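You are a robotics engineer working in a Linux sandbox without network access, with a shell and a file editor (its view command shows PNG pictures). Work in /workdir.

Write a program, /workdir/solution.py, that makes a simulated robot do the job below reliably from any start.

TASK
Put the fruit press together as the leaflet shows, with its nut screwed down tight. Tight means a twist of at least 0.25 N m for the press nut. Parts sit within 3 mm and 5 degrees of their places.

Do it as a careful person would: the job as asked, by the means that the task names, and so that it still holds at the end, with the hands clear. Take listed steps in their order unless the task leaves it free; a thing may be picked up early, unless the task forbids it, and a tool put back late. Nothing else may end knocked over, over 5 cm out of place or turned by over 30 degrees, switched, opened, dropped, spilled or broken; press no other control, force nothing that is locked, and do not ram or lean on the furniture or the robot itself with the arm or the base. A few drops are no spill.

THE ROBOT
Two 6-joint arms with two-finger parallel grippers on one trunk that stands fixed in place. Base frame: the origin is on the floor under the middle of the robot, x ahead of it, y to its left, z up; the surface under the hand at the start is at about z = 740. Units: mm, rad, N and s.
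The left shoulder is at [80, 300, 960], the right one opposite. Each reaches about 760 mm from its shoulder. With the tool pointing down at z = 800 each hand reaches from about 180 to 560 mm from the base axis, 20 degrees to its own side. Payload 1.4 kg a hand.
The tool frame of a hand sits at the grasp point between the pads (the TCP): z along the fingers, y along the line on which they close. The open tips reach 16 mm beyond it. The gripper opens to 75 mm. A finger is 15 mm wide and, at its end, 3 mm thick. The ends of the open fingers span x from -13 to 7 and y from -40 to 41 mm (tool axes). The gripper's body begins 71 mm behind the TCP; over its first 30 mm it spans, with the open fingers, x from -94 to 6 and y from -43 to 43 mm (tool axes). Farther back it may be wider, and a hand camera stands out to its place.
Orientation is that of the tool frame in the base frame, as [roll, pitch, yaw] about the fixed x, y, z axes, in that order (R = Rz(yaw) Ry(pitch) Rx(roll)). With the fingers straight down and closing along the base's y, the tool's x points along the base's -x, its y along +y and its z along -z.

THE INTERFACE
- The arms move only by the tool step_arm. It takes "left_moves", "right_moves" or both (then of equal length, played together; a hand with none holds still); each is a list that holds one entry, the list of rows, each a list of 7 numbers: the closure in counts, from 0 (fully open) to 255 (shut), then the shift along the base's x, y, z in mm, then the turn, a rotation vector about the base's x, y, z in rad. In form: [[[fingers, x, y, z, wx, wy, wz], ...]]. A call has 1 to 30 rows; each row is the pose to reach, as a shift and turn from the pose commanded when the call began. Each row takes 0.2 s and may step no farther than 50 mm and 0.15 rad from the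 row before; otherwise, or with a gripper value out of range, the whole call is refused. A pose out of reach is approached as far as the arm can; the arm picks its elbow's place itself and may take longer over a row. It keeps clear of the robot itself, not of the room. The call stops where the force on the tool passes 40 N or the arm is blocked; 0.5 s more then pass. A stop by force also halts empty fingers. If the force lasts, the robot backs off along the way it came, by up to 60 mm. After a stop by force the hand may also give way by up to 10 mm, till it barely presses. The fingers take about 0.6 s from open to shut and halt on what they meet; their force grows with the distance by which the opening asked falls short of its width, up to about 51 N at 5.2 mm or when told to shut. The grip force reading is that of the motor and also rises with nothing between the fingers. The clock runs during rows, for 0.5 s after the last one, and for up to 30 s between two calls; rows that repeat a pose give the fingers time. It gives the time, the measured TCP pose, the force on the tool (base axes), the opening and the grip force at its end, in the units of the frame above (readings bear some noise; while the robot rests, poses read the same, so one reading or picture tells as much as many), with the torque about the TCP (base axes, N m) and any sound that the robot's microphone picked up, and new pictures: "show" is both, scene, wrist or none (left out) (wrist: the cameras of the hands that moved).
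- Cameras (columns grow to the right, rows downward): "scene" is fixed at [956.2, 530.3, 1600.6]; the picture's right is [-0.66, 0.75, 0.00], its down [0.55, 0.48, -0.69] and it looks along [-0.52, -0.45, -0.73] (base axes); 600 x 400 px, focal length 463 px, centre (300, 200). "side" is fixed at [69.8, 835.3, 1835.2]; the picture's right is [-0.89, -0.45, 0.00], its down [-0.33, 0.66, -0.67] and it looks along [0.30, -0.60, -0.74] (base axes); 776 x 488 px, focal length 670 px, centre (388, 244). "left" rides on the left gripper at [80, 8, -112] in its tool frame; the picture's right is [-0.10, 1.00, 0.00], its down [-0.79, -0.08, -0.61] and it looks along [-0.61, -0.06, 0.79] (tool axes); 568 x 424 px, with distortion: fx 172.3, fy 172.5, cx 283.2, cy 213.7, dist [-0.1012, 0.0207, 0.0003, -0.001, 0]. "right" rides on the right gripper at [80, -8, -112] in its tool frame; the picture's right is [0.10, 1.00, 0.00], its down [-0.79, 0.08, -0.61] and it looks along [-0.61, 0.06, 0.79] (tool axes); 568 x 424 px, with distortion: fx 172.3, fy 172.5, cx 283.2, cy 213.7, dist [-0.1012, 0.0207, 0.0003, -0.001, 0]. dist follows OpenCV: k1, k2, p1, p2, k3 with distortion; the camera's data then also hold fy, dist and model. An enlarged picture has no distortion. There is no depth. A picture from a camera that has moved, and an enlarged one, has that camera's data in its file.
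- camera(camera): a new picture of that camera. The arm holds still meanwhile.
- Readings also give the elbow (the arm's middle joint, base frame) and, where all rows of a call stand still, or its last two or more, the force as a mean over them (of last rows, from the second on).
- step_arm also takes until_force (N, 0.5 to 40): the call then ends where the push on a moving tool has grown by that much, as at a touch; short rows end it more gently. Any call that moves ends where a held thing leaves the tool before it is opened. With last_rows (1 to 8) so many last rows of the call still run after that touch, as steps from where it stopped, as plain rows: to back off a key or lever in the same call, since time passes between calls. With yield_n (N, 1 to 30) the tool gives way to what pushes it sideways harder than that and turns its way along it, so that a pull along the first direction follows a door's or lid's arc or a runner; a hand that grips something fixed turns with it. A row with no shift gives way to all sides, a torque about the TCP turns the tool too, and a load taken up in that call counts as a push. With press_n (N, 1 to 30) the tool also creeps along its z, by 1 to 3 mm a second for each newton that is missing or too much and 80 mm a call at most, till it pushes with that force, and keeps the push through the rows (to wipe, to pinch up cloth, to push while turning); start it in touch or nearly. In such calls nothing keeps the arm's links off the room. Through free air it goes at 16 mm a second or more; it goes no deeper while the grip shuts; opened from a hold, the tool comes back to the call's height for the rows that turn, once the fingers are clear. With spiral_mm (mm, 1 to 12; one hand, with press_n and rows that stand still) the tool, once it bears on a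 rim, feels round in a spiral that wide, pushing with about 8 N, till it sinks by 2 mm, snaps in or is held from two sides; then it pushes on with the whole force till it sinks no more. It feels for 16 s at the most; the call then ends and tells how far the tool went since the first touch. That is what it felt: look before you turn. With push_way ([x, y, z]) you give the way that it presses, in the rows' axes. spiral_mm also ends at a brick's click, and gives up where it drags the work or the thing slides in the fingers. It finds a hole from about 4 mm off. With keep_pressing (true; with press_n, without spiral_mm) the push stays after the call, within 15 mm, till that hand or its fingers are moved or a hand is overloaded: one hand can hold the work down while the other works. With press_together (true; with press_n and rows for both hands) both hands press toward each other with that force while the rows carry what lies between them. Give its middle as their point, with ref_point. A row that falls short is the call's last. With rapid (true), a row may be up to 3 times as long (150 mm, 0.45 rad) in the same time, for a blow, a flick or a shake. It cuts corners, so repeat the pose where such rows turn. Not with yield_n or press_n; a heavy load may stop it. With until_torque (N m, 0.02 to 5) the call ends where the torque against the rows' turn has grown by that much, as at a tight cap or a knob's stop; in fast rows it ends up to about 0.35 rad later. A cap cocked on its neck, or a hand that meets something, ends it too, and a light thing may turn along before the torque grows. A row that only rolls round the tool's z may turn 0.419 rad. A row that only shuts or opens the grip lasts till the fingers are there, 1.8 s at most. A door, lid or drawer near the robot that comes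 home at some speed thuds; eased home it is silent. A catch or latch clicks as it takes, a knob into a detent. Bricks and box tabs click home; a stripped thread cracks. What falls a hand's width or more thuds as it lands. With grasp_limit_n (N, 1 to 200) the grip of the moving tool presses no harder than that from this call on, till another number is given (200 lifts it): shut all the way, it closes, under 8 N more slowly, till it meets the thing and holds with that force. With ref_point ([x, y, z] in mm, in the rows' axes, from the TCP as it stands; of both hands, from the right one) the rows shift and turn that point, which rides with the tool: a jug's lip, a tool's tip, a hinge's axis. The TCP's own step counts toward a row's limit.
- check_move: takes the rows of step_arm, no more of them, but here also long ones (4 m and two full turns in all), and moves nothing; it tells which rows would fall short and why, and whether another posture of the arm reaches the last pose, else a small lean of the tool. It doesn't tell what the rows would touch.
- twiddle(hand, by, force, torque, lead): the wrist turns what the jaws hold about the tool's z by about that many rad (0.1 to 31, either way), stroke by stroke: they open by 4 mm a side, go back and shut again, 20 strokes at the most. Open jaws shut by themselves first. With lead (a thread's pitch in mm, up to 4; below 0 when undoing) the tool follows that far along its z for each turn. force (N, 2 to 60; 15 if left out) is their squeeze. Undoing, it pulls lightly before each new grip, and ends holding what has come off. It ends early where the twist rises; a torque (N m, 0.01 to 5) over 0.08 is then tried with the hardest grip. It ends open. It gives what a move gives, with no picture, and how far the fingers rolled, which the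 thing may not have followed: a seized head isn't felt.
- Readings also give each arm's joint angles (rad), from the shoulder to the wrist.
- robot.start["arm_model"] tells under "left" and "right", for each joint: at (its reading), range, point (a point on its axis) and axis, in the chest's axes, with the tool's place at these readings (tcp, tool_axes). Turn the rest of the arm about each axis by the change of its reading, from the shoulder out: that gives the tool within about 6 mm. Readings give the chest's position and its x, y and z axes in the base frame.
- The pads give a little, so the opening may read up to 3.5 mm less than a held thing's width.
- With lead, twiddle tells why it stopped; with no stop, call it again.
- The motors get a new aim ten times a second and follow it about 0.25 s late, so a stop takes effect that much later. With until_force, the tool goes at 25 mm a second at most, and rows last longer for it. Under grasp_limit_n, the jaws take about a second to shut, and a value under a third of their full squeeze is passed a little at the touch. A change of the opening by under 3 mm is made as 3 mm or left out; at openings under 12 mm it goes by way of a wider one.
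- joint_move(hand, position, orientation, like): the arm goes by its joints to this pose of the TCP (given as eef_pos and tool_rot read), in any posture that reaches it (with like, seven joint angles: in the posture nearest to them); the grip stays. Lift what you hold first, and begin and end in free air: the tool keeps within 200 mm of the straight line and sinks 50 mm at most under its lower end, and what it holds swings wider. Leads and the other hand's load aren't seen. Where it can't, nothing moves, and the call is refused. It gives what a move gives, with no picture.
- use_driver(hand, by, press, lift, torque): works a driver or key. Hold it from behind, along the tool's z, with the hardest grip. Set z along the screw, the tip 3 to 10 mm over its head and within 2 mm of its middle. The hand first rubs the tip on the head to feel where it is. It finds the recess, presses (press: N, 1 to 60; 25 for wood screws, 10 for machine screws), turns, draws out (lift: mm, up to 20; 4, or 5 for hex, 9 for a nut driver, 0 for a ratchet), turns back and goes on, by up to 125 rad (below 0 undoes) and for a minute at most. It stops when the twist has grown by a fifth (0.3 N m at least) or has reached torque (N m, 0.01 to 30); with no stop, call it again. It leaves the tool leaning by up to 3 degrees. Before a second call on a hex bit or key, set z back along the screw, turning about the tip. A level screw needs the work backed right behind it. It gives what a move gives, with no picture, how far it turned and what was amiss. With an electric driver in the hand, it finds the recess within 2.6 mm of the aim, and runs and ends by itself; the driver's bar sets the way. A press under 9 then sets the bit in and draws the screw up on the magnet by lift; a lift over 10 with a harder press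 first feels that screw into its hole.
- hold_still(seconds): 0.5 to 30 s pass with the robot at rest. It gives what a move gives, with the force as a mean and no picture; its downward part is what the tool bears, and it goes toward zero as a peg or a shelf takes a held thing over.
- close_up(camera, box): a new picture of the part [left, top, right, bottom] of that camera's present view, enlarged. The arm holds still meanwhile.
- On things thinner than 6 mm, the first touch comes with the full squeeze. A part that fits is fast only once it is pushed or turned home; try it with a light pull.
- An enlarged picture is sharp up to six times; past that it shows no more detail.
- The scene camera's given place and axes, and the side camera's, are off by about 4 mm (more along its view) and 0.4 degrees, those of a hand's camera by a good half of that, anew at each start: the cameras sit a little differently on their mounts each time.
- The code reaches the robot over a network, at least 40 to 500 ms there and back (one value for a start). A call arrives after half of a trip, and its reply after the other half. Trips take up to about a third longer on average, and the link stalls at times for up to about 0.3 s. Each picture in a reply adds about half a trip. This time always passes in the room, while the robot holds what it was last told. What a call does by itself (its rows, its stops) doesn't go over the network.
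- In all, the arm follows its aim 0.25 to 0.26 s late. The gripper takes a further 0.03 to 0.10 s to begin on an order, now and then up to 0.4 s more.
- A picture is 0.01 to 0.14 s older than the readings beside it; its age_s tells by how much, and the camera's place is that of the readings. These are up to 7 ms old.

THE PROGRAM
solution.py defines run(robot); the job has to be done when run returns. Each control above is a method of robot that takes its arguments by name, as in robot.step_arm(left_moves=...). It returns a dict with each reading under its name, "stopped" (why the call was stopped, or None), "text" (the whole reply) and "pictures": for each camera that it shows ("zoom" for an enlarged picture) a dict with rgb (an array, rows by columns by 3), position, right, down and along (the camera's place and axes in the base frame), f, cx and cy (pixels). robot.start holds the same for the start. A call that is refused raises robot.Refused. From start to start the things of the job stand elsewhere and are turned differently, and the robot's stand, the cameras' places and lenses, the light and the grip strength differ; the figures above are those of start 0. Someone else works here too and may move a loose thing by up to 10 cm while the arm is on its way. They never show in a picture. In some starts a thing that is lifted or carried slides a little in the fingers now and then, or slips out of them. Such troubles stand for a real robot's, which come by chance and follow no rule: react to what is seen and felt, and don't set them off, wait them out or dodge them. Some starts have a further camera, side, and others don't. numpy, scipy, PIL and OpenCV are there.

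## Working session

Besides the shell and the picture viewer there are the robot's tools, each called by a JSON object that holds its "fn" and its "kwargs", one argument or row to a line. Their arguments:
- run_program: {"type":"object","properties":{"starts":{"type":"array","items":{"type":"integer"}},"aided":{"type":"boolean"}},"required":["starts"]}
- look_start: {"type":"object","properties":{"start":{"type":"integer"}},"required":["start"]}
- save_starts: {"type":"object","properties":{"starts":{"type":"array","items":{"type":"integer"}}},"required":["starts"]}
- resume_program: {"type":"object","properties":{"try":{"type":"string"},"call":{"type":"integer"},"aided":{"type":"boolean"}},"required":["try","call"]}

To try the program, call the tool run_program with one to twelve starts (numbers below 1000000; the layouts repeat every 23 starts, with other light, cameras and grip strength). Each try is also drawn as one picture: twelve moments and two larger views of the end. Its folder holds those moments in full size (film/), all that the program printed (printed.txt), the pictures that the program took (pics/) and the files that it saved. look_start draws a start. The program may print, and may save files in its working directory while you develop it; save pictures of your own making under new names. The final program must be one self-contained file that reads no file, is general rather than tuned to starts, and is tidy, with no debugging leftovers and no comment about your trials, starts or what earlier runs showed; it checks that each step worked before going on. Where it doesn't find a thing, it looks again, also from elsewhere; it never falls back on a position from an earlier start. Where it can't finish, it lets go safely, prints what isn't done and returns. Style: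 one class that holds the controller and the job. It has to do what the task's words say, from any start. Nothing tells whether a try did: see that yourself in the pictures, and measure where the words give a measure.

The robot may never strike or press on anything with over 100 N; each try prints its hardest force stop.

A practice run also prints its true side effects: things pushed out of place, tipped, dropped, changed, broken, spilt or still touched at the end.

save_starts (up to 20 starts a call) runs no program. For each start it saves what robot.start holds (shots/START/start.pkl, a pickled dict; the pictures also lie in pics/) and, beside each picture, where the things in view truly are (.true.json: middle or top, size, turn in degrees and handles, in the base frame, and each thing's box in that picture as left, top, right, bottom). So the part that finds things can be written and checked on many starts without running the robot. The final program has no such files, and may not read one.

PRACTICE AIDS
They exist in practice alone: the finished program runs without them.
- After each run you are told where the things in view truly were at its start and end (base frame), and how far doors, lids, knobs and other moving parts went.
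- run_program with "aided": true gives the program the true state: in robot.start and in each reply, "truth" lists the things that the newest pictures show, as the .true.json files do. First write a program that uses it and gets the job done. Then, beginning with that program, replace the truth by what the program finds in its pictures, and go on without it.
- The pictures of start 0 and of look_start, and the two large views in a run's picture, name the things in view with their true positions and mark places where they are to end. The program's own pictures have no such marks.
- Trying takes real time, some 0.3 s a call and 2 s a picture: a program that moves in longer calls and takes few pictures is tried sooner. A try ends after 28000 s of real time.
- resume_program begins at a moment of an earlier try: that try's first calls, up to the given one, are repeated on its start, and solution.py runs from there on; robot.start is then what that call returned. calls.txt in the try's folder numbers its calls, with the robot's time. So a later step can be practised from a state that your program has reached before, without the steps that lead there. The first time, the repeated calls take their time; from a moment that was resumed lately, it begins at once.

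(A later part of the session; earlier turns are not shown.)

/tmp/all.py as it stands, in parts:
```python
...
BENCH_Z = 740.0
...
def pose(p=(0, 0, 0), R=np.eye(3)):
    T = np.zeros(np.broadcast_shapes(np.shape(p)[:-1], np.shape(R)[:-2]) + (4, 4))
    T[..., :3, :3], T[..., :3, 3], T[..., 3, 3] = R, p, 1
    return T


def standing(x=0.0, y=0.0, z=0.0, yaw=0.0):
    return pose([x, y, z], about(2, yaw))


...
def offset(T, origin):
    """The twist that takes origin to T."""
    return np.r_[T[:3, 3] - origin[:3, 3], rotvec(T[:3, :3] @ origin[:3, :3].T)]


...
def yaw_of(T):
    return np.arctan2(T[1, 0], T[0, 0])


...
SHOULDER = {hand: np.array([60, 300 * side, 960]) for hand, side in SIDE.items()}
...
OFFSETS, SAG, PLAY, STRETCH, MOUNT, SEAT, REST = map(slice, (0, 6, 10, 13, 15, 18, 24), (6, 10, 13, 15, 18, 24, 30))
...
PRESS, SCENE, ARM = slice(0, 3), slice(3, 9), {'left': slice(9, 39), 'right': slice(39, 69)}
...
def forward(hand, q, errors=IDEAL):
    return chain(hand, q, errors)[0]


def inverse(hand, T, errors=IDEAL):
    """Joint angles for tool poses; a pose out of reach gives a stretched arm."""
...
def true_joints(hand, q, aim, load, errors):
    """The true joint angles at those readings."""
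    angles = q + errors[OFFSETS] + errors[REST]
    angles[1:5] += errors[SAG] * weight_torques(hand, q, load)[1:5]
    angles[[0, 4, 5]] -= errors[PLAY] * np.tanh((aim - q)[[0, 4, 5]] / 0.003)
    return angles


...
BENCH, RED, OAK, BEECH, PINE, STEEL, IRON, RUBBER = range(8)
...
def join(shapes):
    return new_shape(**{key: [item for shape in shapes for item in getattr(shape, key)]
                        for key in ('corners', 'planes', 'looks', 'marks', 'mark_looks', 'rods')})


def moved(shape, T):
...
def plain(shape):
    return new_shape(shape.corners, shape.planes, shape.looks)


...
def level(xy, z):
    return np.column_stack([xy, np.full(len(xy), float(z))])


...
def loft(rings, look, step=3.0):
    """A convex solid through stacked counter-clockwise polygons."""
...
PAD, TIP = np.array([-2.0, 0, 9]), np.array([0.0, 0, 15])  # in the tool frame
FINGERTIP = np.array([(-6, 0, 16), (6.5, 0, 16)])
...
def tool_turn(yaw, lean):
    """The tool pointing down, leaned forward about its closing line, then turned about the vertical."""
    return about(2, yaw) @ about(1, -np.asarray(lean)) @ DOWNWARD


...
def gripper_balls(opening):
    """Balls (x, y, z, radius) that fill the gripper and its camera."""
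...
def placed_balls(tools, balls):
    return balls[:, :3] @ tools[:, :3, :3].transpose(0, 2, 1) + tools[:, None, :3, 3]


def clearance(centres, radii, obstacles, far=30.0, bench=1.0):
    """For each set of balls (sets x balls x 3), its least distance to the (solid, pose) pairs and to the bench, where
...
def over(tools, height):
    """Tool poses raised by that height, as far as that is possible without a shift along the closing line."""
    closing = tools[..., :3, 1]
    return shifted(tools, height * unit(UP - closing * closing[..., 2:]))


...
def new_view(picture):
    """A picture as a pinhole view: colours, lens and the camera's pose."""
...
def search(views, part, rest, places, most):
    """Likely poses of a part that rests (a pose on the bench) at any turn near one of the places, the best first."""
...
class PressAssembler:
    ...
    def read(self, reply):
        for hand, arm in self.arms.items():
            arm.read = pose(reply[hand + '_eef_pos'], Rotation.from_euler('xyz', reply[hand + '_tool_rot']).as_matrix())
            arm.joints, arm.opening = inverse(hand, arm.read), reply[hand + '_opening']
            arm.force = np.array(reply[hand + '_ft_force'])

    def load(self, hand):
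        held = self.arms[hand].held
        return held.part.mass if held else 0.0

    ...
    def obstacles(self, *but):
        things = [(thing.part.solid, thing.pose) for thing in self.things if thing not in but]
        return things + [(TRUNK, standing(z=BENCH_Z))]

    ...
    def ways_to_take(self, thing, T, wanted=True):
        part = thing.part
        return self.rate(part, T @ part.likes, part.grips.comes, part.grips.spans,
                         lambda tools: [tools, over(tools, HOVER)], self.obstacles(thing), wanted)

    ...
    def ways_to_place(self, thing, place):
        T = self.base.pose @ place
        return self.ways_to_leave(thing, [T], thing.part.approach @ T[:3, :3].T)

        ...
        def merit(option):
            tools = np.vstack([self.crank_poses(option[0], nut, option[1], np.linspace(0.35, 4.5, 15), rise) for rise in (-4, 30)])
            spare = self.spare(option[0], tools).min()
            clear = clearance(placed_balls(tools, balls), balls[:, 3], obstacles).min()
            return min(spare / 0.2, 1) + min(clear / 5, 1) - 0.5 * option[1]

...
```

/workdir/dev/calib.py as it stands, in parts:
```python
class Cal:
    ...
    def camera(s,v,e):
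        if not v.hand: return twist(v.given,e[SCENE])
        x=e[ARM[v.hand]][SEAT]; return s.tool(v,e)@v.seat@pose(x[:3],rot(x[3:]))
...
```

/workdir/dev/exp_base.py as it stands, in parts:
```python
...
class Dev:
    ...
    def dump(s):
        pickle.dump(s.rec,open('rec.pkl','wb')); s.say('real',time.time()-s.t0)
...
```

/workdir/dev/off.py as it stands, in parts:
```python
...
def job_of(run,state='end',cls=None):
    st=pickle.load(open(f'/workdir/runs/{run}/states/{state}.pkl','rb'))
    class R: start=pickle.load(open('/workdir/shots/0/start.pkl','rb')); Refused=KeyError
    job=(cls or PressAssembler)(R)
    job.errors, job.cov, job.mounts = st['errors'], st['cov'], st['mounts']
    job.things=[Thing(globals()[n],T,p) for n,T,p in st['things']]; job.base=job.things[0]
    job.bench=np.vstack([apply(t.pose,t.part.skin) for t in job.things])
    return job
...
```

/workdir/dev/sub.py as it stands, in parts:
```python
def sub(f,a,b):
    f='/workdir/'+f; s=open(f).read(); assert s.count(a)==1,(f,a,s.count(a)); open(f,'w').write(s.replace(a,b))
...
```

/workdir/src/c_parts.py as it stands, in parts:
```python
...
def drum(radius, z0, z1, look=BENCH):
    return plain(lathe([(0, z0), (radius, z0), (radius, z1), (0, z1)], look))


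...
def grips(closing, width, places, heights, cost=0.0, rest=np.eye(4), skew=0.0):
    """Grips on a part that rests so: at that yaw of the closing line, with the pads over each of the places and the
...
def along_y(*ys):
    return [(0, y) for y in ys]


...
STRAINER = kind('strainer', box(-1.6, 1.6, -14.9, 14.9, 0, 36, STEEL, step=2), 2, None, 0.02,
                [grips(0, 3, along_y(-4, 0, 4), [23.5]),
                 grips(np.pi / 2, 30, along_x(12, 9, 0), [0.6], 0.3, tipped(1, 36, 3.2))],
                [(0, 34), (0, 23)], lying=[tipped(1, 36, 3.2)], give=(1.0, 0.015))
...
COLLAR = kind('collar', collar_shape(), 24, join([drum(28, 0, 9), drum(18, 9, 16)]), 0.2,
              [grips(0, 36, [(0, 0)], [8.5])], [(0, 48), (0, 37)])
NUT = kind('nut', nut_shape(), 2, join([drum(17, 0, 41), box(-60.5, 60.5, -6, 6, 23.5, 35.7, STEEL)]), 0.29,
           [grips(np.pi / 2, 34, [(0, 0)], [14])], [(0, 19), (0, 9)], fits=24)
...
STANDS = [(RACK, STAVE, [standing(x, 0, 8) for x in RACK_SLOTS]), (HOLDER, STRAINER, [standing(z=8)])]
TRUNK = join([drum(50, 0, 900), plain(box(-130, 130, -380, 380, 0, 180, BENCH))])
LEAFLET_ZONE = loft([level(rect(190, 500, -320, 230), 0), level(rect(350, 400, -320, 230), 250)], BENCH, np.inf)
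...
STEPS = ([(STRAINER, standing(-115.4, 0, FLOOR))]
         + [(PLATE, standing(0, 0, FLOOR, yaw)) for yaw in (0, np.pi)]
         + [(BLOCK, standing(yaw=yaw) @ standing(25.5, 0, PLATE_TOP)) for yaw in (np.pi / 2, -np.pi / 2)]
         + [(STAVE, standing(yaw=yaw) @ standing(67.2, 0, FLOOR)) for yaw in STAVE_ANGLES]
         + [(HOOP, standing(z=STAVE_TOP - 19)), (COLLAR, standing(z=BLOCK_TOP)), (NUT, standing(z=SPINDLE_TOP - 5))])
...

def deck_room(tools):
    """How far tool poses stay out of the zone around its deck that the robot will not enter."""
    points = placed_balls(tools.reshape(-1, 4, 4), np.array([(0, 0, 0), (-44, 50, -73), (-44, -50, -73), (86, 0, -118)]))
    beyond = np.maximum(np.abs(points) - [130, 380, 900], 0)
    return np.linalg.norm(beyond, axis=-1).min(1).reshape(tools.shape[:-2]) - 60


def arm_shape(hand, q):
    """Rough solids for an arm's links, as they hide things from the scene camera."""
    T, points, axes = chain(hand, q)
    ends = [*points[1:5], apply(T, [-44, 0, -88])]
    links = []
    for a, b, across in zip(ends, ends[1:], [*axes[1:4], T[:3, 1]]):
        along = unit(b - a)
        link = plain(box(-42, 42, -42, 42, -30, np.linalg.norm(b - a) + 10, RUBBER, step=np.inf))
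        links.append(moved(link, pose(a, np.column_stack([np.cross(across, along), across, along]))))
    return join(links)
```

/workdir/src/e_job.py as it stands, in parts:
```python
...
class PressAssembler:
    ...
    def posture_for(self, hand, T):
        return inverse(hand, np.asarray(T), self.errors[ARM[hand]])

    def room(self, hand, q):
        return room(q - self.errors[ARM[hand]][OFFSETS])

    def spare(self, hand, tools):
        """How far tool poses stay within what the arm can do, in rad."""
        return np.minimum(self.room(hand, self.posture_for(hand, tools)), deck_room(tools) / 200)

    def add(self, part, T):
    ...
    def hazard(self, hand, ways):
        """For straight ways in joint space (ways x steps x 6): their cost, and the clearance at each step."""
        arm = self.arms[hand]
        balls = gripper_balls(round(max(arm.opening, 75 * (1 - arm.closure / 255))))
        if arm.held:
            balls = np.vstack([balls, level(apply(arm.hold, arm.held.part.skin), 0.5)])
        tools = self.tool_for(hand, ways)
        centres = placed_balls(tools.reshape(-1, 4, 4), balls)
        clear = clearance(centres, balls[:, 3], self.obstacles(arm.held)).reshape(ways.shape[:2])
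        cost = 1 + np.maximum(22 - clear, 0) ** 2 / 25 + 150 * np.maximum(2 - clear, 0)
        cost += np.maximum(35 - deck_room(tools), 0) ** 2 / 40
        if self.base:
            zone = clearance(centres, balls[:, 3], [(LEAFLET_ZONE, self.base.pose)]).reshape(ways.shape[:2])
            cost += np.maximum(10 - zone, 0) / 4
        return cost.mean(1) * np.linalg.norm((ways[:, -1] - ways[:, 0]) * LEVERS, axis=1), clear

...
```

```bash
cd /workdir; cat > dev/z4.py <<'E'
exec(open('/workdir/dev/off.py').read())
from scipy.optimize import least_squares
B,F=pickle.load(open('/tmp/guard.pkl','rb'))
def dist(T,box,balls):
    P=placed_balls(T,balls)
    lo=np.array([-500,-380,box[2]]); hi=np.array([box[0],box[1],box[3]])
    d=np.maximum(lo-P,P-hi)
    return np.linalg.norm(np.maximum(d,0),axis=-1)+np.minimum(d.max(-1),0)-balls[:,3]
best=None
rng=np.random.default_rng(0)
for n in (3,5,7):
  best=None
  for rep in range(8):
    init=np.array([(0,0,-10,40),(-44,40,-73,50),(86,0,-118,40),(-44,0,-130,60),(-20,20,-30,40),(-44,0,-200,60),(-80,0,-80,50)])[:n]+rng.normal(size=(n,4))*12
    def un(x):
        b=x[4:].reshape(-1,4); return x[:4],np.vstack([b,b*[1,-1,1,1]])
    def res(x):
        box,balls=un(x)
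        return np.r_[dist(B,box,balls).min(1),np.minimum(dist(F,box,balls).min(1),0),0.02*(x[:4]-[130,380,860,900])]
    r=least_squares(res,np.r_[130,380,850,900,init.ravel()],loss='soft_l1',f_scale=2,max_nfev=80)
    if best is None or r.cost<best.cost: best=r
  e=res(best.x)[:len(B)]; box,balls=un(best.x)
  print(n,'cost',best.cost,'box',box,'err pct',np.percentile(e,[0,1,5,25,50,75,95,99,100]))
  print(np.c_[balls[:n],np.bincount(dist(B,box,balls).argmin(1)%n,minlength=n)])
E
python dev/z4.py
```

```text
3 cost 3939.8644290538286 box [150.57 420.85 804.96 854.43] err pct [-17.   -11.69  -5.99  -2.24   0.28   2.99  15.17  44.31  71.11]
[[   0.94  -31.91    2.35   27.71  182.  ]
 [ -24.83   20.72  -57.89   62.22  320.  ]
 [  84.76   -9.05 -127.17   29.12   50.  ]]
5 cost 2705.178986543589 box [157.06 427.46 804.8  854.96] err pct [-16.64 -10.64  -3.48  -1.31   0.15   1.48   9.43  45.59  72.68]
[[  -0.38  -31.38    5.34   21.34  167.  ]
 [ -72.56   36.72  -62.97   36.91   81.  ]
 [  82.08   -5.06 -125.87   27.22   49.  ]
 [  -4.77  -45.38  -54.96   26.93  172.  ]
 [  -7.13   37.8   -31.27   27.2    83.  ]]
7 cost 2635.393104261946 box [157.3  427.81 804.27 857.87] err pct [-16.34 -10.47  -3.71  -1.41   0.09   1.6    8.59  44.22  72.29]
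[[   1.9   -33.54    3.62   18.85  173.  ]
 [ -26.41   27.58  -45.19   40.76   45.  ]
 [  82.07    5.86 -127.19   25.84   51.  ]
 [ -75.47   39.99  -65.12   32.88   75.  ]
 [  -3.06   44.89  -53.64   26.29  200.  ]
 [ -25.07    9.66 -205.72   58.46    0.  ]
 [   3.51  -13.65   37.51   -4.35    8.  ]]
```

```bash
cd /workdir; cat >> dev/z4.py <<'E'
pickle.dump(best.x,open('/tmp/gx.pkl','wb'))
import re
out=pickle.load(open('/workdir/runs/022_start11/guard.pkl','rb'))
sh=[float(m[1]) for T,S,t in out for m in [re.search(r"short: row 4 \(row 4: the arm would meet the robot's body; short by ([\d.]+) mm",t)] if m]
print(sorted(set(sh)))
for i in np.argsort(-e)[:14]: print('%.0f'%e[i],sh[i],P(B[i]),np.degrees(inverse('left',B[i])))
for i in np.argsort(e)[:6]: print('%.0f'%e[i],sh[i],P(B[i]),np.degrees(inverse('left',B[i])))
E
sed -i 's/for n in (3,5,7)/for n in (5,)/; s/range(8)/range(4)/' dev/z4.py; python dev/z4.py; python - <<'E'
exec(open('/workdir/dev/off.py').read())
st=pickle.load(open('/workdir/shots/11/start.pkl','rb')); v=new_view(st['pictures']['scene'])
for uv in ((417,342),(197,346),(420,380)):
    r=v.camera[:3,:3]@np.r_[(np.array(uv)/2-.5-v.centre)/v.f,1]; e=v.camera[:3,3]
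    print(uv,[ (e+r*(z-e[2])/r[2]).round() for z in (820,840,860,880,900)])
E
```

```text
5 cost 2662.825234658206 box [155.74 426.01 804.01 856.75] err pct [-16.5  -11.61  -3.64  -1.27  -0.07   1.68   8.69  44.2   72.01]
[[  -1.03   31.22    1.07   24.46  202.  ]
 [  -2.7    45.43  -53.27   27.27  191.  ]
 [  82.31    6.1  -127.29   27.21   51.  ]
 [ -82.56  -44.37  -62.6    29.03   58.  ]
 [ -39.7    23.26  -61.1    50.22   50.  ]]
[3.0, 4.0, 5.0, 6.0, 7.0, 8.0, 9.0, 10.0, 11.0, 12.0, 13.0, 14.0, 15.0, 16.0, 17.0, 18.0, 19.0, 20.0, 21.0, 22.0, 23.0, 24.0, 25.0, 26.0, 27.0, 28.0, 29.0, 30.0, 31.0, 32.0, 33.0, 34.0, 35.0, 36.0, 37.0, 38.0, 39.0, 40.0, 41.0, 42.0, 43.0, 44.0, 45.0, 46.0, 47.0, 48.0, 49.0, 50.0, 51.0, 52.0, 53.0, 54.0, 55.0, 56.0, 57.0, 58.0, 59.0, 60.0, 61.0, 62.0, 63.0, 64.0, 65.0, 66.0, 67.0, 68.0, 69.0, 71.0, 73.0, 74.0, 75.0, 76.0, 77.0, 78.0, 79.0, 80.0, 81.0, 82.0, 84.0, 85.0, 88.0, 91.0, 95.0, 104.0]
72 19.0 [262.7 353.7 886.0 y-173.8 t150.4] [ 17.12 -29.82 150.2   30.47  -5.39  -9.56]
61 12.0 [245.8 368.6 869.4 y-170.6 t154.9] [ 22.24 -26.61 151.29  30.79  -5.4  -11.67]
60 8.0 [70.0 510.5 868.6 y-88.1 t153.9] [ 86.42 -24.09 150.51  27.63   2.41   4.94]
51 6.0 [218.3 350.3 898.8 y-178.1 t165.6] [ 17.53 -26.29 142.43  49.94  -3.85 -15.14]
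47 30.0 [228.4 384.6 899.7 y-148.9 t164.4] [ 26.63 -21.79 139.8   46.48   1.18   4.26]
45 22.0 [237.6 364.0 863.5 y-154.4 t169.0] [ 20.15 -13.46 142.83  39.65   1.04   5.33]
43 15.0 [231.6 347.9 892.6 y-142.2 t163.0] [ 14.76 -25.14 143.42  45.99   6.59  22.17]
39 5.0 [47.7 487.0 885.6 y-81.3 t168.4] [ 94.01 -16.7  139.68  45.48   0.94   4.58]
36 8.0 [28.9 499.6 858.4 y-65.1 t155.9] [ 96.38 -22.59 151.57  28.06   7.43  16.96]
36 33.0 [223.8 291.8 866.7 y162.1 t173.1] [ -4.75 -15.76 143.74  45.28  -1.57 -13.04]
30 31.0 [213.0 297.6 884.1 y160.4 t168.9] [ -2.14 -25.19 145.15  49.4   -3.32 -17.12]
26 40.0 [232.9 357.2 829.2 y-146.4 t170.0] [ 19.42  -9.   148.47  30.8    2.45  14.  ]
25 6.0 [234.4 219.6 847.2 y145.5 t153.0] [-22.51 -27.62 157.83  23.33  -5.39 -10.69]
22 12.0 [211.9 365.4 885.9 y-141.0 t174.9] [ 25.62 -15.46 138.99  51.49   1.18  13.37]
-16 51.0 [237.7 163.9 745.3 y126.7 t165.8] [-37.58  16.09 150.55  -0.33  -3.81 -15.24]
-14 13.0 [179.6 413.4 824.5 y-134.4 t168.9] [ 44.16  10.08 135.49  45.53  -0.28   1.44]
-13 43.0 [168.3 513.2 793.1 y-148.3 t151.0] [ 69.23  -0.8  155.68   1.4  -17.17 -33.91]
-12 81.0 [56.3 510.5 776.5 y-153.9 t139.3] [111.88   7.99 154.82  13.54 -40.6  -84.41]
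-12 29.0 [193.9 445.2 773.3 y-176.5 t162.9] [ 48.74   2.56 156.07   9.14 -12.05 -43.91]
-12 17.0 [224.0 393.4 855.8 y-47.3 t154.8] [ 63.02  -0.91 145.05  45.14 -23.54  67.75]
(417, 342) [array([164., 457., 820.]), array([168., 438., 840.]), array([172., 420., 860.]), array([176., 401., 880.]), array([180., 382., 900.])]
(197, 346) [array([-89., 459., 820.]), array([-80., 440., 840.]), array([-70., 421., 860.]), array([-61., 402., 880.]), array([-51., 384., 900.])]
(420, 380) [array([171., 399., 820.]), array([175., 381., 840.]), array([179., 364., 860.]), array([183., 346., 880.]), array([187., 329., 900.])]
```

```bash
cd /workdir; cat > dev/z5.py <<'E'
exec(open('/workdir/dev/off.py').read())
from scipy.optimize import least_squares
B,F=pickle.load(open('/tmp/guard.pkl','rb'))
balls=gripper_balls(75)
def dist(T,x,balls=balls):
    P=placed_balls(T,balls)
    lo=np.array([-500,-380,x[2]]); hi=np.array([x[0],x[1],x[3]])
    d=np.maximum(lo-P,P-hi)
    a=np.linalg.norm(np.maximum(d,0),axis=-1)+np.minimum(d.max(-1),0)
    d=np.stack([np.hypot(P[...,0]-60,P[...,1]-300)-x[5],P[...,2]-x[6],860-P[...,2]],-1)
    b=np.linalg.norm(np.maximum(d,0),axis=-1)+np.minimum(d.max(-1),0)
    return np.minimum(a,b)-balls[:,3]-x[4]
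def res(x): return np.r_[dist(B,x).min(1),np.minimum(dist(F,x).min(1),0)]
r=least_squares(res,[165,425,820,860,10,50,1050],loss='soft_l1',f_scale=2)
e=res(r.x)[:len(B)]; print(r.x,r.cost,np.percentile(e,[0,1,5,25,50,75,95,99,100]))
k=dist(B,r.x).argmin(1)
for j in np.unique(k):
    if (k==j).sum()>3: print(balls[j],(k==j).sum(),np.percentile(e[k==j],[10,50,90]))
for i in np.argsort(-e)[:8]: print('%.0f'%e[i],balls[k[i]],P(B[i]),np.degrees(inverse('left',B[i])))
E
python dev/z5.py
```

```text
[ 159.02  429.35  798.26  851.24    7.48   48.79 1064.84] 1625.7609303039696 [-15.93 -10.23  -4.16  -1.29   0.03   1.65   6.22  11.92  15.13]
[ 5.68 38.82 14.7   1.32] 41 [-2.22 -0.88  0.7 ]
[  5.68 -38.82  14.7    1.32] 39 [-2.38 -0.82  1.79]
[-5.19 38.82 14.7   1.32] 9 [ 1.09  1.71 11.66]
[ -5.19 -38.82  14.7    1.32] 6 [-0.75  4.45 10.07]
[-7.05 39.11 11.5   1.61] 4 [-1.49 -0.73 -0.54]
[ 5.06 39.44  8.    1.94] 4 [-0.5   0.45  0.92]
[ 4.7 39.8  4.   2.3] 4 [-1.76 -1.    0.75]
[ 4.33 40.17  0.    2.67] 7 [-1.74 -0.78  0.73]
[  4.33 -40.17   0.     2.67] 6 [-1.08  0.15  1.17]
[ 3.96 40.54 -4.    3.04] 4 [0.11 0.81 1.21]
[  3.96 -40.54  -4.     3.04] 4 [-4.22 -2.22 -0.51]
[  2.75  41.75 -13.     4.25] 6 [-1.48  0.31  0.9 ]
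[  1.81  42.69 -18.     5.19] 12 [-1.06  0.21  1.5 ]
[  0.69  43.81 -24.     6.31] 6 [-0.84  1.13  2.73]
[ -0.86  45.36 -31.     7.86] 10 [-0.51  1.57  2.93]
[ -0.86 -45.36 -31.     7.86] 6 [-1.26  0.36  0.57]
[ -3.05  47.55 -39.    10.05] 11 [-1.44  2.56  4.46]
[ -3.05 -47.55 -39.    10.05] 13 [-3.1  -0.12  2.56]
[ -5.5  50.  -49.   12.5] 61 [-1.81  0.33  3.97]
[ -5.5 -50.  -49.   12.5] 63 [-1.75  0.79  3.21]
[-19.15  50.   -49.    12.5 ] 5 [-4.89 -1.62 -0.19]
[-32.8  50.  -49.   12.5] 4 [-1.44 -0.63 -0.03]
[-32.8 -50.  -49.   12.5] 4 [-2.62 -1.57 -0.59]
[-46.45  50.   -49.    12.5 ] 5 [-3.36 -1.07 -0.41]
[-46.45 -50.   -49.    12.5 ] 6 [-3.35 -2.3   7.25]
[-60.1  50.  -49.   12.5] 4 [-0.32 -0.08  0.43]
[-73.75  50.   -49.    12.5 ] 28 [-2.11  1.69  5.04]
[-73.75 -50.   -49.    12.5 ] 29 [-1.37  0.91  6.57]
[  86.    0. -118.   20.] 80 [-9.33 -0.29  6.59]
15 [-5.19 38.82 14.7   1.32] [25.2 437.6 890.8 y7.6 t162.1] [135.38 -11.84 141.53  61.49 -14.05  50.84]
15 [-46.45 -50.   -49.    12.5 ] [197.3 262.0 897.5 y54.1 t167.7] [-48.03 -27.69 147.39  62.92  12.02 -77.61]
14 [  5.68 -38.82  14.7    1.32] [184.9 234.3 889.1 y92.4 t146.7] [ -5.22 -34.68 150.13  59.6  -32.97 -80.96]
13 [  86.    0. -118.   20.] [218.3 358.1 855.1 y-134.1 t172.7] [ 23.11 -13.8  145.26  41.79   2.83  22.65]
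13 [ -5.5  50.  -49.   12.5] [144.8 393.8 899.5 y-46.0 t160.9] [ 83.6  -15.84 142.81  65.46 -14.57  48.77]
12 [  86.    0. -118.   20.] [58.0 475.4 856.0 y-70.5 t173.9] [ 93.07 -10.78 142.87  42.04   1.73  16.38]
12 [ -5.19 -38.82  14.7    1.32] [51.9 441.3 887.3 y-133.9 t157.4] [ 73.44   3.36 131.48  65.42  10.16 -25.54]
11 [  86.    0. -118.   20.] [28.9 499.6 858.4 y-65.1 t155.9] [ 96.38 -22.59 151.57  28.06   7.43  16.96]
```

```bash
cd /workdir; cat > /tmp/ed.py <<'E'
exec(open('/workdir/dev/sub.py').read())
sub('src/c_parts.py',"""TRUNK = join([drum(50, 0, 900), plain(box(-130, 130, -380, 380, 0, 180, BENCH))])""",
"""DECK = [(-130, -443), (165, -443), (173, -435), (173, 435), (165, 443), (-130, 443)]
TRUNK = join([drum(60, 100, 900), loft([level(DECK, 45), level(DECK, 125)], BENCH, np.inf),
              *(moved(drum(63, 100, 330), pose(point * [1, 1, 0])) for point in SHOULDER.values())])""")
s=open('src/c_parts.py').read()
a=s.index('def deck_room'); b=s.index('def arm_shape')
open('src/c_parts.py','w').write(s[:a]+s[b:])
sub('src/c_parts.py',"[grips(0, 3, along_y(-4, 0, 4), [23.5]),\n","[grips(0, 3, along_y(-4, 0, 4), [23.5]), grips(np.pi / 2, 30, [(0, 0)], [23.5], 0.6),\n")
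sub('src/e_job.py','''    def spare(self, hand, tools):
        """How far tool poses stay within what the arm can do, in rad."""
        return np.minimum(self.room(hand, self.posture_for(hand, tools)), deck_room(tools) / 200)
''','''    def spare(self, hand, tools):
        """How far tool poses stay within the joints' ranges."""
        return self.room(hand, self.posture_for(hand, tools))
''')
sub('src/e_job.py',"        cost += np.maximum(35 - deck_room(tools), 0) ** 2 / 40\n","")
E
cat dev/sub.py; python /tmp/ed.py; cat > dev/v8.py <<'E'
exec(open('/workdir/dev/off.py').read())
for r in ('021_start11','021_start5'):
    J=job_of(r,'00')
    for t in J.things:
        if t.part in (STRAINER,NUT,COLLAR):
            tk=J.ways_to_take(t,t.pose); lv=J.ways_to_place(t,[p for o,p in STEPS if o is t.part][0]); G=t.part.grips
            print(r,t.part.name,P(t.pose),'take',tk.merit.max(1),'leave',lv.merit.max(1))
            lean=np.degrees(np.arctan2(-G.comes[:,2,0],-G.comes[:,2,2]))
            for w in np.unique(G.widths):
                k=np.nonzero((G.widths==w)&(tk.merit[0]>0))[0]
                print('   w',w,[(int(l),round(tk.merit[0][k][lean[k].round()==l].max(),1),round(lv.merit[0][k][lean[k].round()==l].max(),1)) for l in np.unique(lean[k].round())])
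E
python dev/v8.py
```

```text
def sub(f,a,b):
    f='/workdir/'+f; s=open(f).read(); assert s.count(a)==1,(f,a,s.count(a)); open(f,'w').write(s.replace(a,b))
def cut(f,a,b,new):
    "replace from the start of a up to (not including) b"
    f='/workdir/'+f; s=open(f).read(); assert s.count(a)==1,(f,a,s.count(a)); i=s.index(a); j=s.index(b,i+1) if b else len(s); open(f,'w').write(s[:i]+new+s[j:])
021_start11 nut [83.9 532.4 740.0 y137.3 t0.0] take [3.98 0.  ] leave [4. 0.]
   w 34 [(-40, 3.7, 3.7), (-35, 3.7, 3.7), (-30, 3.8, 3.8), (-25, 3.8, 3.8), (-20, 3.9, 3.9), (-15, 3.9, 3.9), (-10, 3.9, 3.9), (-5, 4.0, 4.0), (0, 4.0, 4.0), (5, 3.2, 4.0), (40, 2.6, 3.9), (45, 2.9, 3.9), (50, 2.7, 3.8)]
021_start11 collar [270.6 380.6 740.0 y0.0 t0.0] take [4. 0.] leave [4. 0.]
   w 36 [(-40, 3.7, 3.7), (-35, 3.7, 3.7), (-30, 3.8, 3.8), (-25, 3.8, 3.8), (-20, 3.9, 3.9), (-15, 3.9, 3.9), (-10, 3.9, 3.9), (-5, 4.0, 4.0), (0, 4.0, 4.0), (5, 4.0, 4.0), (10, 4.0, 4.0), (15, 4.0, 4.0), (20, 4.0, 4.0), (25, 4.0, 4.0), (30, 4.0, 4.0), (35, 3.9, 3.9), (40, 3.9, 3.9), (45, 3.9, 3.9), (50, 3.8, 3.8), (55, 2.6, 3.8)]
021_start11 strainer [157.6 443.2 748.0 y29.3 t0.0] take [0. 0.] leave [3.45 2.96]
   w 3 []
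   w 30 []
021_start5 strainer [199.5 422.0 748.0 y40.3 t0.0] take [3.88 0.  ] leave [3.45 2.96]
   w 3 [(-50, 2.0, 2.5), (-45, 3.6, 2.6), (-40, 3.7, 2.5), (-35, 3.7, 2.9), (-30, 3.8, 3.3), (-25, 3.8, 3.3), (-20, 3.9, 3.3), (-15, 3.9, 3.4), (-10, 2.5, 3.4)]
   w 30 [(-5, 3.3, 2.4), (0, 2.3, 3.1)]
021_start5 nut [112.7 565.1 740.0 y148.9 t0.0] take [4. 0.] leave [4. 0.]
   w 34 [(-40, 3.7, 3.7), (-35, 3.7, 3.7), (-30, 3.8, 3.8), (-25, 3.8, 3.8), (-20, 3.9, 3.9), (-15, 3.9, 3.9), (-10, 3.9, 3.9), (-5, 4.0, 4.0), (0, 4.0, 4.0), (5, 4.0, 4.0), (10, 4.0, 4.0), (15, 4.0, 4.0), (20, 4.0, 4.0), (25, 4.0, 4.0), (30, 4.0, 4.0), (35, 3.9, 3.9), (40, 3.9, 3.9), (45, 3.7, 3.9)]
021_start5 collar [288.6 318.0 740.0 y-0.0 t0.0] take [3.97 2.89] leave [4. 0.]
   w 36 [(-40, 2.3, 3.7), (-35, 3.7, 3.7), (-30, 3.7, 3.8), (-25, 3.6, 3.8), (-20, 3.9, 3.9), (-15, 3.7, 3.9), (-10, 3.9, 3.9), (-5, 4.0, 4.0), (0, 3.5, 4.0), (5, 3.8, 4.0), (10, 3.3, 4.0), (15, 2.9, 4.0), (20, 3.1, 4.0), (25, 3.6, 4.0), (30, 4.0, 4.0), (35, 3.4, 3.9), (40, 3.9, 3.9), (45, 3.5, 3.9), (50, 2.6, 3.8), (55, 2.6, 3.8)]
```

```bash
cd /workdir; cat > dev/v9.py <<'E'
exec(open('/workdir/dev/off.py').read())
J=job_of('021_start11','00')
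t=[t for t in J.things if t.part is STRAINER][0]
print([ (x.part.name,P(x.pose)) for x in J.things if np.linalg.norm(x.pose[:2,3]-t.pose[:2,3])<220])
obs=J.obstacles(t)[:-1]; deck=[(TRUNK,standing(z=BENCH_Z))]
for closing,w,op in ((0,3,17),(np.pi/2,30,44)):
  balls=gripper_balls(op)
  for yaw in (closing-np.pi/2,closing+np.pi/2):
    print('w',w,'yaw',np.degrees(yaw+yaw_of(t.pose)).round())
    for lean in range(-80,81,10):
        R=tool_turn(yaw,np.radians(lean)); T=t.pose@pose(np.r_[-(R@PAD)[:2],23.5-(FINGERTIP@R.T)[:,2].min()],R)
        W=np.array([T,over(T,15),over(T,40),T@pose([0,0,-40])]); sp=J.spare('left',W)
        if sp[0]>-0.05: print('   ',lean,'spare',sp,'deck',clearance(placed_balls(W,balls),balls[:,3],deck,bench=100),'obs',clearance(placed_balls(W,balls),balls[:,3],obs))
E
python dev/v9.py
```

```text
[('rack', '[239.0 555.9 740.0 y141.2 t0.0]'), ('stave', '[304.5 503.3 748.0 y141.2 t0.0]'), ('stave', '[271.7 529.6 748.0 y141.2 t0.0]'), ('stave', '[239.0 555.9 748.0 y141.2 t0.0]'), ('stave', '[206.2 582.2 748.0 y141.2 t0.0]'), ('stave', '[173.5 608.5 748.0 y141.2 t0.0]'), ('nut', '[83.9 532.4 740.0 y137.3 t0.0]'), ('collar', '[270.6 380.6 740.0 y0.0 t0.0]'), ('holder', '[157.6 443.2 740.0 y29.3 t0.0]'), ('strainer', '[157.6 443.2 748.0 y29.3 t0.0]')]
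w 3 yaw -61.0
    -80 spare [0.57 0.57 0.57 0.47] deck [-4287.55 -2787.55  -287.55 -3592.96] obs [-42.88 -27.88  -3.58 -35.93]
    -70 spare [0.63 0.63 0.61 0.65] deck [-2441.65  -941.65   -21.8  -1073.57] obs [-24.42  -9.42   3.15 -10.74]
    -60 spare [0.54 0.52 0.5  0.63] deck [-717.32  -22.93  -22.63  -12.65] obs [-7.17  1.32 19.32  7.66]
    -50 spare [0.42 0.41 0.4  0.5 ] deck [-26.81 -26.81 -23.63 -14.87] obs [ 3.55 14.72 30.   18.59]
    -40 spare [0.32 0.32 0.34 0.4 ] deck [-31.64 -26.67 -24.87 -17.4 ] obs [13.69 24.24 30.   30.  ]
    -30 spare [0.25 0.27 0.3  0.33] deck [-30.56 -30.56 -25.   -19.66] obs [13.71 28.71 30.   30.  ]
    -20 spare [0.22 0.24 0.29 0.3 ] deck [-34.92 -33.14 -24.6  -23.09] obs [13.68 28.68 30.   30.  ]
    -10 spare [0.22 0.25 0.31 0.31] deck [-34.38 -32.12 -23.94 -23.41] obs [13.6 28.6 30.  30. ]
    0 spare [0.19 0.19 0.19 0.19] deck [-37.54 -31.1  -23.38 -23.38] obs [13.48 28.48 30.   30.  ]
    10 spare [ 0.    0.    0.   -0.04] deck [-35.16 -29.17 -22.59 -20.1 ] obs [13.6 28.6 30.  30. ]
w 3 yaw 119.0
    -80 spare [ 0.06  0.05  0.02 -0.09] deck [-4287.55 -2787.55  -287.55 -3592.96] obs [-42.88 -28.18 -18.78 -35.93]
    -70 spare [0.22 0.2  0.15 0.07] deck [-2441.65  -941.65   -12.9  -1073.57] obs [-27.92 -22.53 -17.56 -27.25]
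    -60 spare [0.38 0.35 0.29 0.22] deck [-717.32  -13.59  -13.59   16.61] obs [-20.86 -20.86  -5.68 -22.25]
    -50 spare [0.53 0.49 0.41 0.37] deck [ -5.49 -12.6  -14.05  12.67] obs [-21.07 -10.87   7.88  -6.41]
    -40 spare [0.67 0.62 0.53 0.5 ] deck [ -7.13 -12.71 -14.26   8.16] obs [-10.46  -0.76  24.24  14.89]
    -30 spare [0.74 0.75 0.64 0.63] deck [ -8.19 -12.7  -14.22   3.22] obs [ 0.42 15.42 30.   28.86]
    -20 spare [0.62 0.64 0.67 0.71] deck [ -9.5  -12.34 -13.93  -2.  ] obs [13.68 25.67 30.   30.  ]
    -10 spare [0.51 0.53 0.57 0.59] deck [-15.84 -12.77 -13.39  -7.34] obs [13.6 28.6 30.  30. ]
    0 spare [0.4  0.43 0.48 0.48] deck [-19.54 -19.54 -15.72 -15.72] obs [13.48 28.48 30.   30.  ]
    10 spare [0.32 0.35 0.41 0.4 ] deck [-28.37 -25.31 -19.41 -25.  ] obs [13.6 28.6 30.  30. ]
    20 spare [0.26 0.29 0.35 0.34] deck [-37.02 -32.39 -22.87 -23.69] obs [13.68 28.68 30.   30.  ]
    30 spare [0.22 0.25 0.32 0.31] deck [-34.93 -31.02 -24.33 -22.68] obs [13.72 28.72 30.   30.  ]
    40 spare [0.22 0.25 0.31 0.31] deck [-34.42 -30.79 -24.74 -20.61] obs [13.7 28.7 30.  30. ]
    50 spare [ 0.26  0.26  0.26 -0.01] deck [-34.11 -30.17 -24.6  -16.43] obs [13.64 28.64 30.   30.  ]
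w 30 yaw 29.0
    -70 spare [ 0.04  0.02 -0.02 -0.13] deck [-2441.65  -941.65   -12.3  -1073.57] obs [-27.97 -27.97 -27.97 -29.41]
    -60 spare [0.19 0.17 0.11 0.03] deck [-717.32  -12.99  -12.99   17.21] obs [-34.05 -34.05 -18.76 -24.05]
    -50 spare [0.35 0.31 0.25 0.19] deck [ -4.71 -12.6  -13.45  13.27] obs [-23.42 -21.19  -9.92 -19.31]
    -40 spare [0.51 0.46 0.39 0.35] deck [ -5.21 -11.82 -13.66   8.76] obs [-16.21  -8.68  -8.67 -12.46]
    -30 spare [0.66 0.61 0.52 0.5 ] deck [ -6.88 -12.15 -13.62   3.82] obs [ -8.09  -8.09  -1.11 -15.24]
    -20 spare [0.76 0.76 0.65 0.64] deck [ -7.74 -11.24 -13.33  -1.4 ] obs [-0.58 -0.58 11.23  3.35]
    -10 spare [0.61 0.63 0.67 0.69] deck [ -9.36 -11.56 -12.79  -6.74] obs [ 8.84 12.86 25.09 19.9 ]
    0 spare [0.46 0.48 0.53 0.53] deck [-18.5  -11.68 -12.03 -12.03] obs [13.48 26.01 30.   30.  ]
    10 spare [0.32 0.35 0.4  0.38] deck [-18.03 -16.81 -15.19 -20.72] obs [13.6  25.56 30.   30.  ]
    20 spare [0.18 0.22 0.28 0.25] deck [-25.47 -25.47 -19.92 -29.21] obs [13.68 25.18 30.   30.  ]
    30 spare [0.05 0.09 0.17 0.13] deck [-37.2  -29.92 -22.27 -36.12] obs [13.72 24.88 30.   30.  ]
w 30 yaw 209.0
    -80 spare [ 0.06  0.06  0.06 -0.29] deck [-4287.55 -2787.55  -287.55 -3592.96] obs [-42.88 -27.88  -2.88 -35.93]
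    -70 spare [ 0.07  0.07  0.07 -0.28] deck [-2441.65  -941.65   -71.27 -1073.57] obs [-24.42  -9.42  15.58 -10.74]
    -60 spare [ 0.12  0.09  0.06 -0.2 ] deck [-717.32  -70.41  -60.41  -65.41] obs [-7.17  7.83 30.   12.83]
    -50 spare [-0.02 -0.04 -0.04 -0.07] deck [-63.95 -65.05 -56.08 -54.33] obs [ 8.88 19.56 30.   30.  ]
    -20 spare [-0.05 -0.05 -0.05  0.05] deck [-50.91 -51.91 -33.71 -38.7 ] obs [13.68 23.12 30.   30.  ]
```

```bash
cd /workdir; cat > dev/v9.py <<'E'
exec(open('/workdir/dev/off.py').read())
J=job_of('021_start11','00')
t=[t for t in J.things if t.part is STRAINER][0]
obs=J.obstacles(t)[:-1]
def deck(T,balls):
    P=placed_balls(T,balls); d=np.maximum(np.array([-500,-380,798.3])-P,P-np.array([159,429.3,851.2]))
    return (np.linalg.norm(np.maximum(d,0),axis=-1)+np.minimum(d.max(-1),0)-balls[:,3]).min(1)
errs=[]
for f in sorted(glob.glob('/workdir/runs/0[0-2]*/states/00.pkl')):
    st=pickle.load(open(f,'rb'))
    if len(st['errors'])==69: errs+= [st['errors'][ARM['left']]]
print(len(errs))
def read(T,e):
    q=inverse('left',T,e); r=q-e[OFFSETS]; r=r+q-true_joints('left',r,r,0,e); return forward('left',r)
for op in (13,):
  balls=gripper_balls(op)
  for y in (4,10,14):
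    for lean in range(-45,-5,5):
      for h in (23.5,):
        R=tool_turn(np.pi/2,np.radians(lean)); T=t.pose@pose(np.r_[[0,y]-(R@PAD)[:2],h-(FINGERTIP@R.T)[:,2].min()],R)
        W=np.array([T,T@pose([0,0,-15]),T@pose([0,0,-40])])
        rd=[deck(np.array([read(w,e) for w in W]),balls).min()-7.5 for e in errs]
        print(op,y,lean,'true deck',deck(W,balls),'guard',np.percentile(rd,[0,25,50,100]),'obs',clearance(placed_balls(W,balls),balls[:,3],obs))
print(np.array([offset(read(T,e),T)[:3] for e in errs]))
E
python dev/v9.py
```

```text
12
13 4 -45 true deck [13.83 14.83 28.64] guard [-4.68  9.22 10.37 19.27] obs [-15.01 -13.34   4.34]
13 4 -40 true deck [13.15 13.92 26.32] guard [-5.42  8.45  9.82 18.62] obs [-11.53  -4.27  14.89]
13 4 -35 true deck [12.36 13.08 23.9 ] guard [-6.22  7.66  9.13 17.91] obs [-7.61  4.67 25.15]
13 4 -30 true deck [11.55 12.32 21.38] guard [-7.04  6.7   8.48 17.03] obs [ 0.42 13.41 27.37]
13 4 -25 true deck [10.51 11.3  18.8 ] guard [-7.74  5.58  7.65 16.  ] obs [ 8.28 20.95 29.67]
13 4 -20 true deck [ 9.53 10.38 16.17] guard [-9.08  4.3   6.71 14.78] obs [13.68 22.65 30.  ]
13 4 -15 true deck [ 8.35  9.11 13.5 ] guard [-9.8   1.39  3.2  10.27] obs [13.64 24.51 30.  ]
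13 4 -10 true deck [ 3.44  7.93 10.83] guard [-11.25  -4.12  -2.17   4.58] obs [13.6  26.53 30.  ]
13 10 -45 true deck [17.93 19.67 33.87] guard [-0.8  13.42 14.58 23.59] obs [-16.99 -13.34   4.34]
13 10 -40 true deck [17.49 18.73 31.55] guard [-1.07 12.95 14.23 23.18] obs [-15.76  -4.27  14.89]
13 10 -35 true deck [17.03 17.85 29.13] guard [-1.82 12.28 13.85 22.66] obs [-7.61  4.67 25.15]
13 10 -30 true deck [16.26 17.04 26.61] guard [-2.37 11.53 13.27 21.99] obs [ 0.42 13.41 25.13]
13 10 -25 true deck [15.52 16.31 24.03] guard [-3.29 10.59 12.65 21.13] obs [ 8.28 19.33 27.43]
13 10 -20 true deck [14.51 15.33 21.4 ] guard [-3.87  9.44 11.86 20.08] obs [13.02 20.8  30.  ]
13 10 -15 true deck [13.48 14.3  18.73] guard [-5.15  6.64  8.41 15.59] obs [13.64 22.41 30.  ]
13 10 -10 true deck [ 8.19 13.07 16.06] guard [-6.8   1.04  2.91  9.89] obs [13.6  24.14 30.  ]
13 14 -45 true deck [20.64 22.98 37.36] guard [ 1.83 16.26 17.35 26.41] obs [-20.97 -13.34   4.34]
13 14 -40 true deck [20.45 22.04 35.04] guard [ 1.54 15.88 17.23 26.24] obs [-15.76  -4.27  14.89]
13 14 -35 true deck [20.01 21.15 32.62] guard [ 1.25 15.45 16.92 25.86] obs [-7.61  4.67 25.15]
13 14 -30 true deck [19.49 20.32 30.1 ] guard [ 0.61 14.79 16.55 25.27] obs [ 0.42 13.41 30.  ]
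13 14 -25 true deck [18.77 19.55 27.52] guard [-0.05 13.89 15.94 24.56] obs [ 8.28 17.96 25.94]
13 14 -20 true deck [17.89 18.71 24.88] guard [-0.81 12.9  15.3  23.56] obs [12.72 19.62 30.  ]
13 14 -15 true deck [16.87 17.77 22.22] guard [-1.73 10.13 11.89 19.14] obs [13.64 21.07 30.  ]
13 14 -10 true deck [11.45 16.52 19.55] guard [-3.84  4.5   6.34 13.43] obs [13.6  22.32 30.  ]
[[  3.09  13.04  -5.11]
 [  1.29 -11.5   -1.64]
 [ -5.56  12.68  -4.65]
 [  1.63   2.51  -3.51]
 [ -4.9   -1.74  -3.75]
 [ -0.53  -0.97  -3.52]
 [ -4.16   5.13  -2.73]
 [  7.84   5.16  -2.4 ]
 [ -4.37   3.55  -2.53]
 [  1.79  10.27  -4.92]
 [ -7.1    5.46  -1.71]
 [ -4.37   5.04  -2.21]]
```

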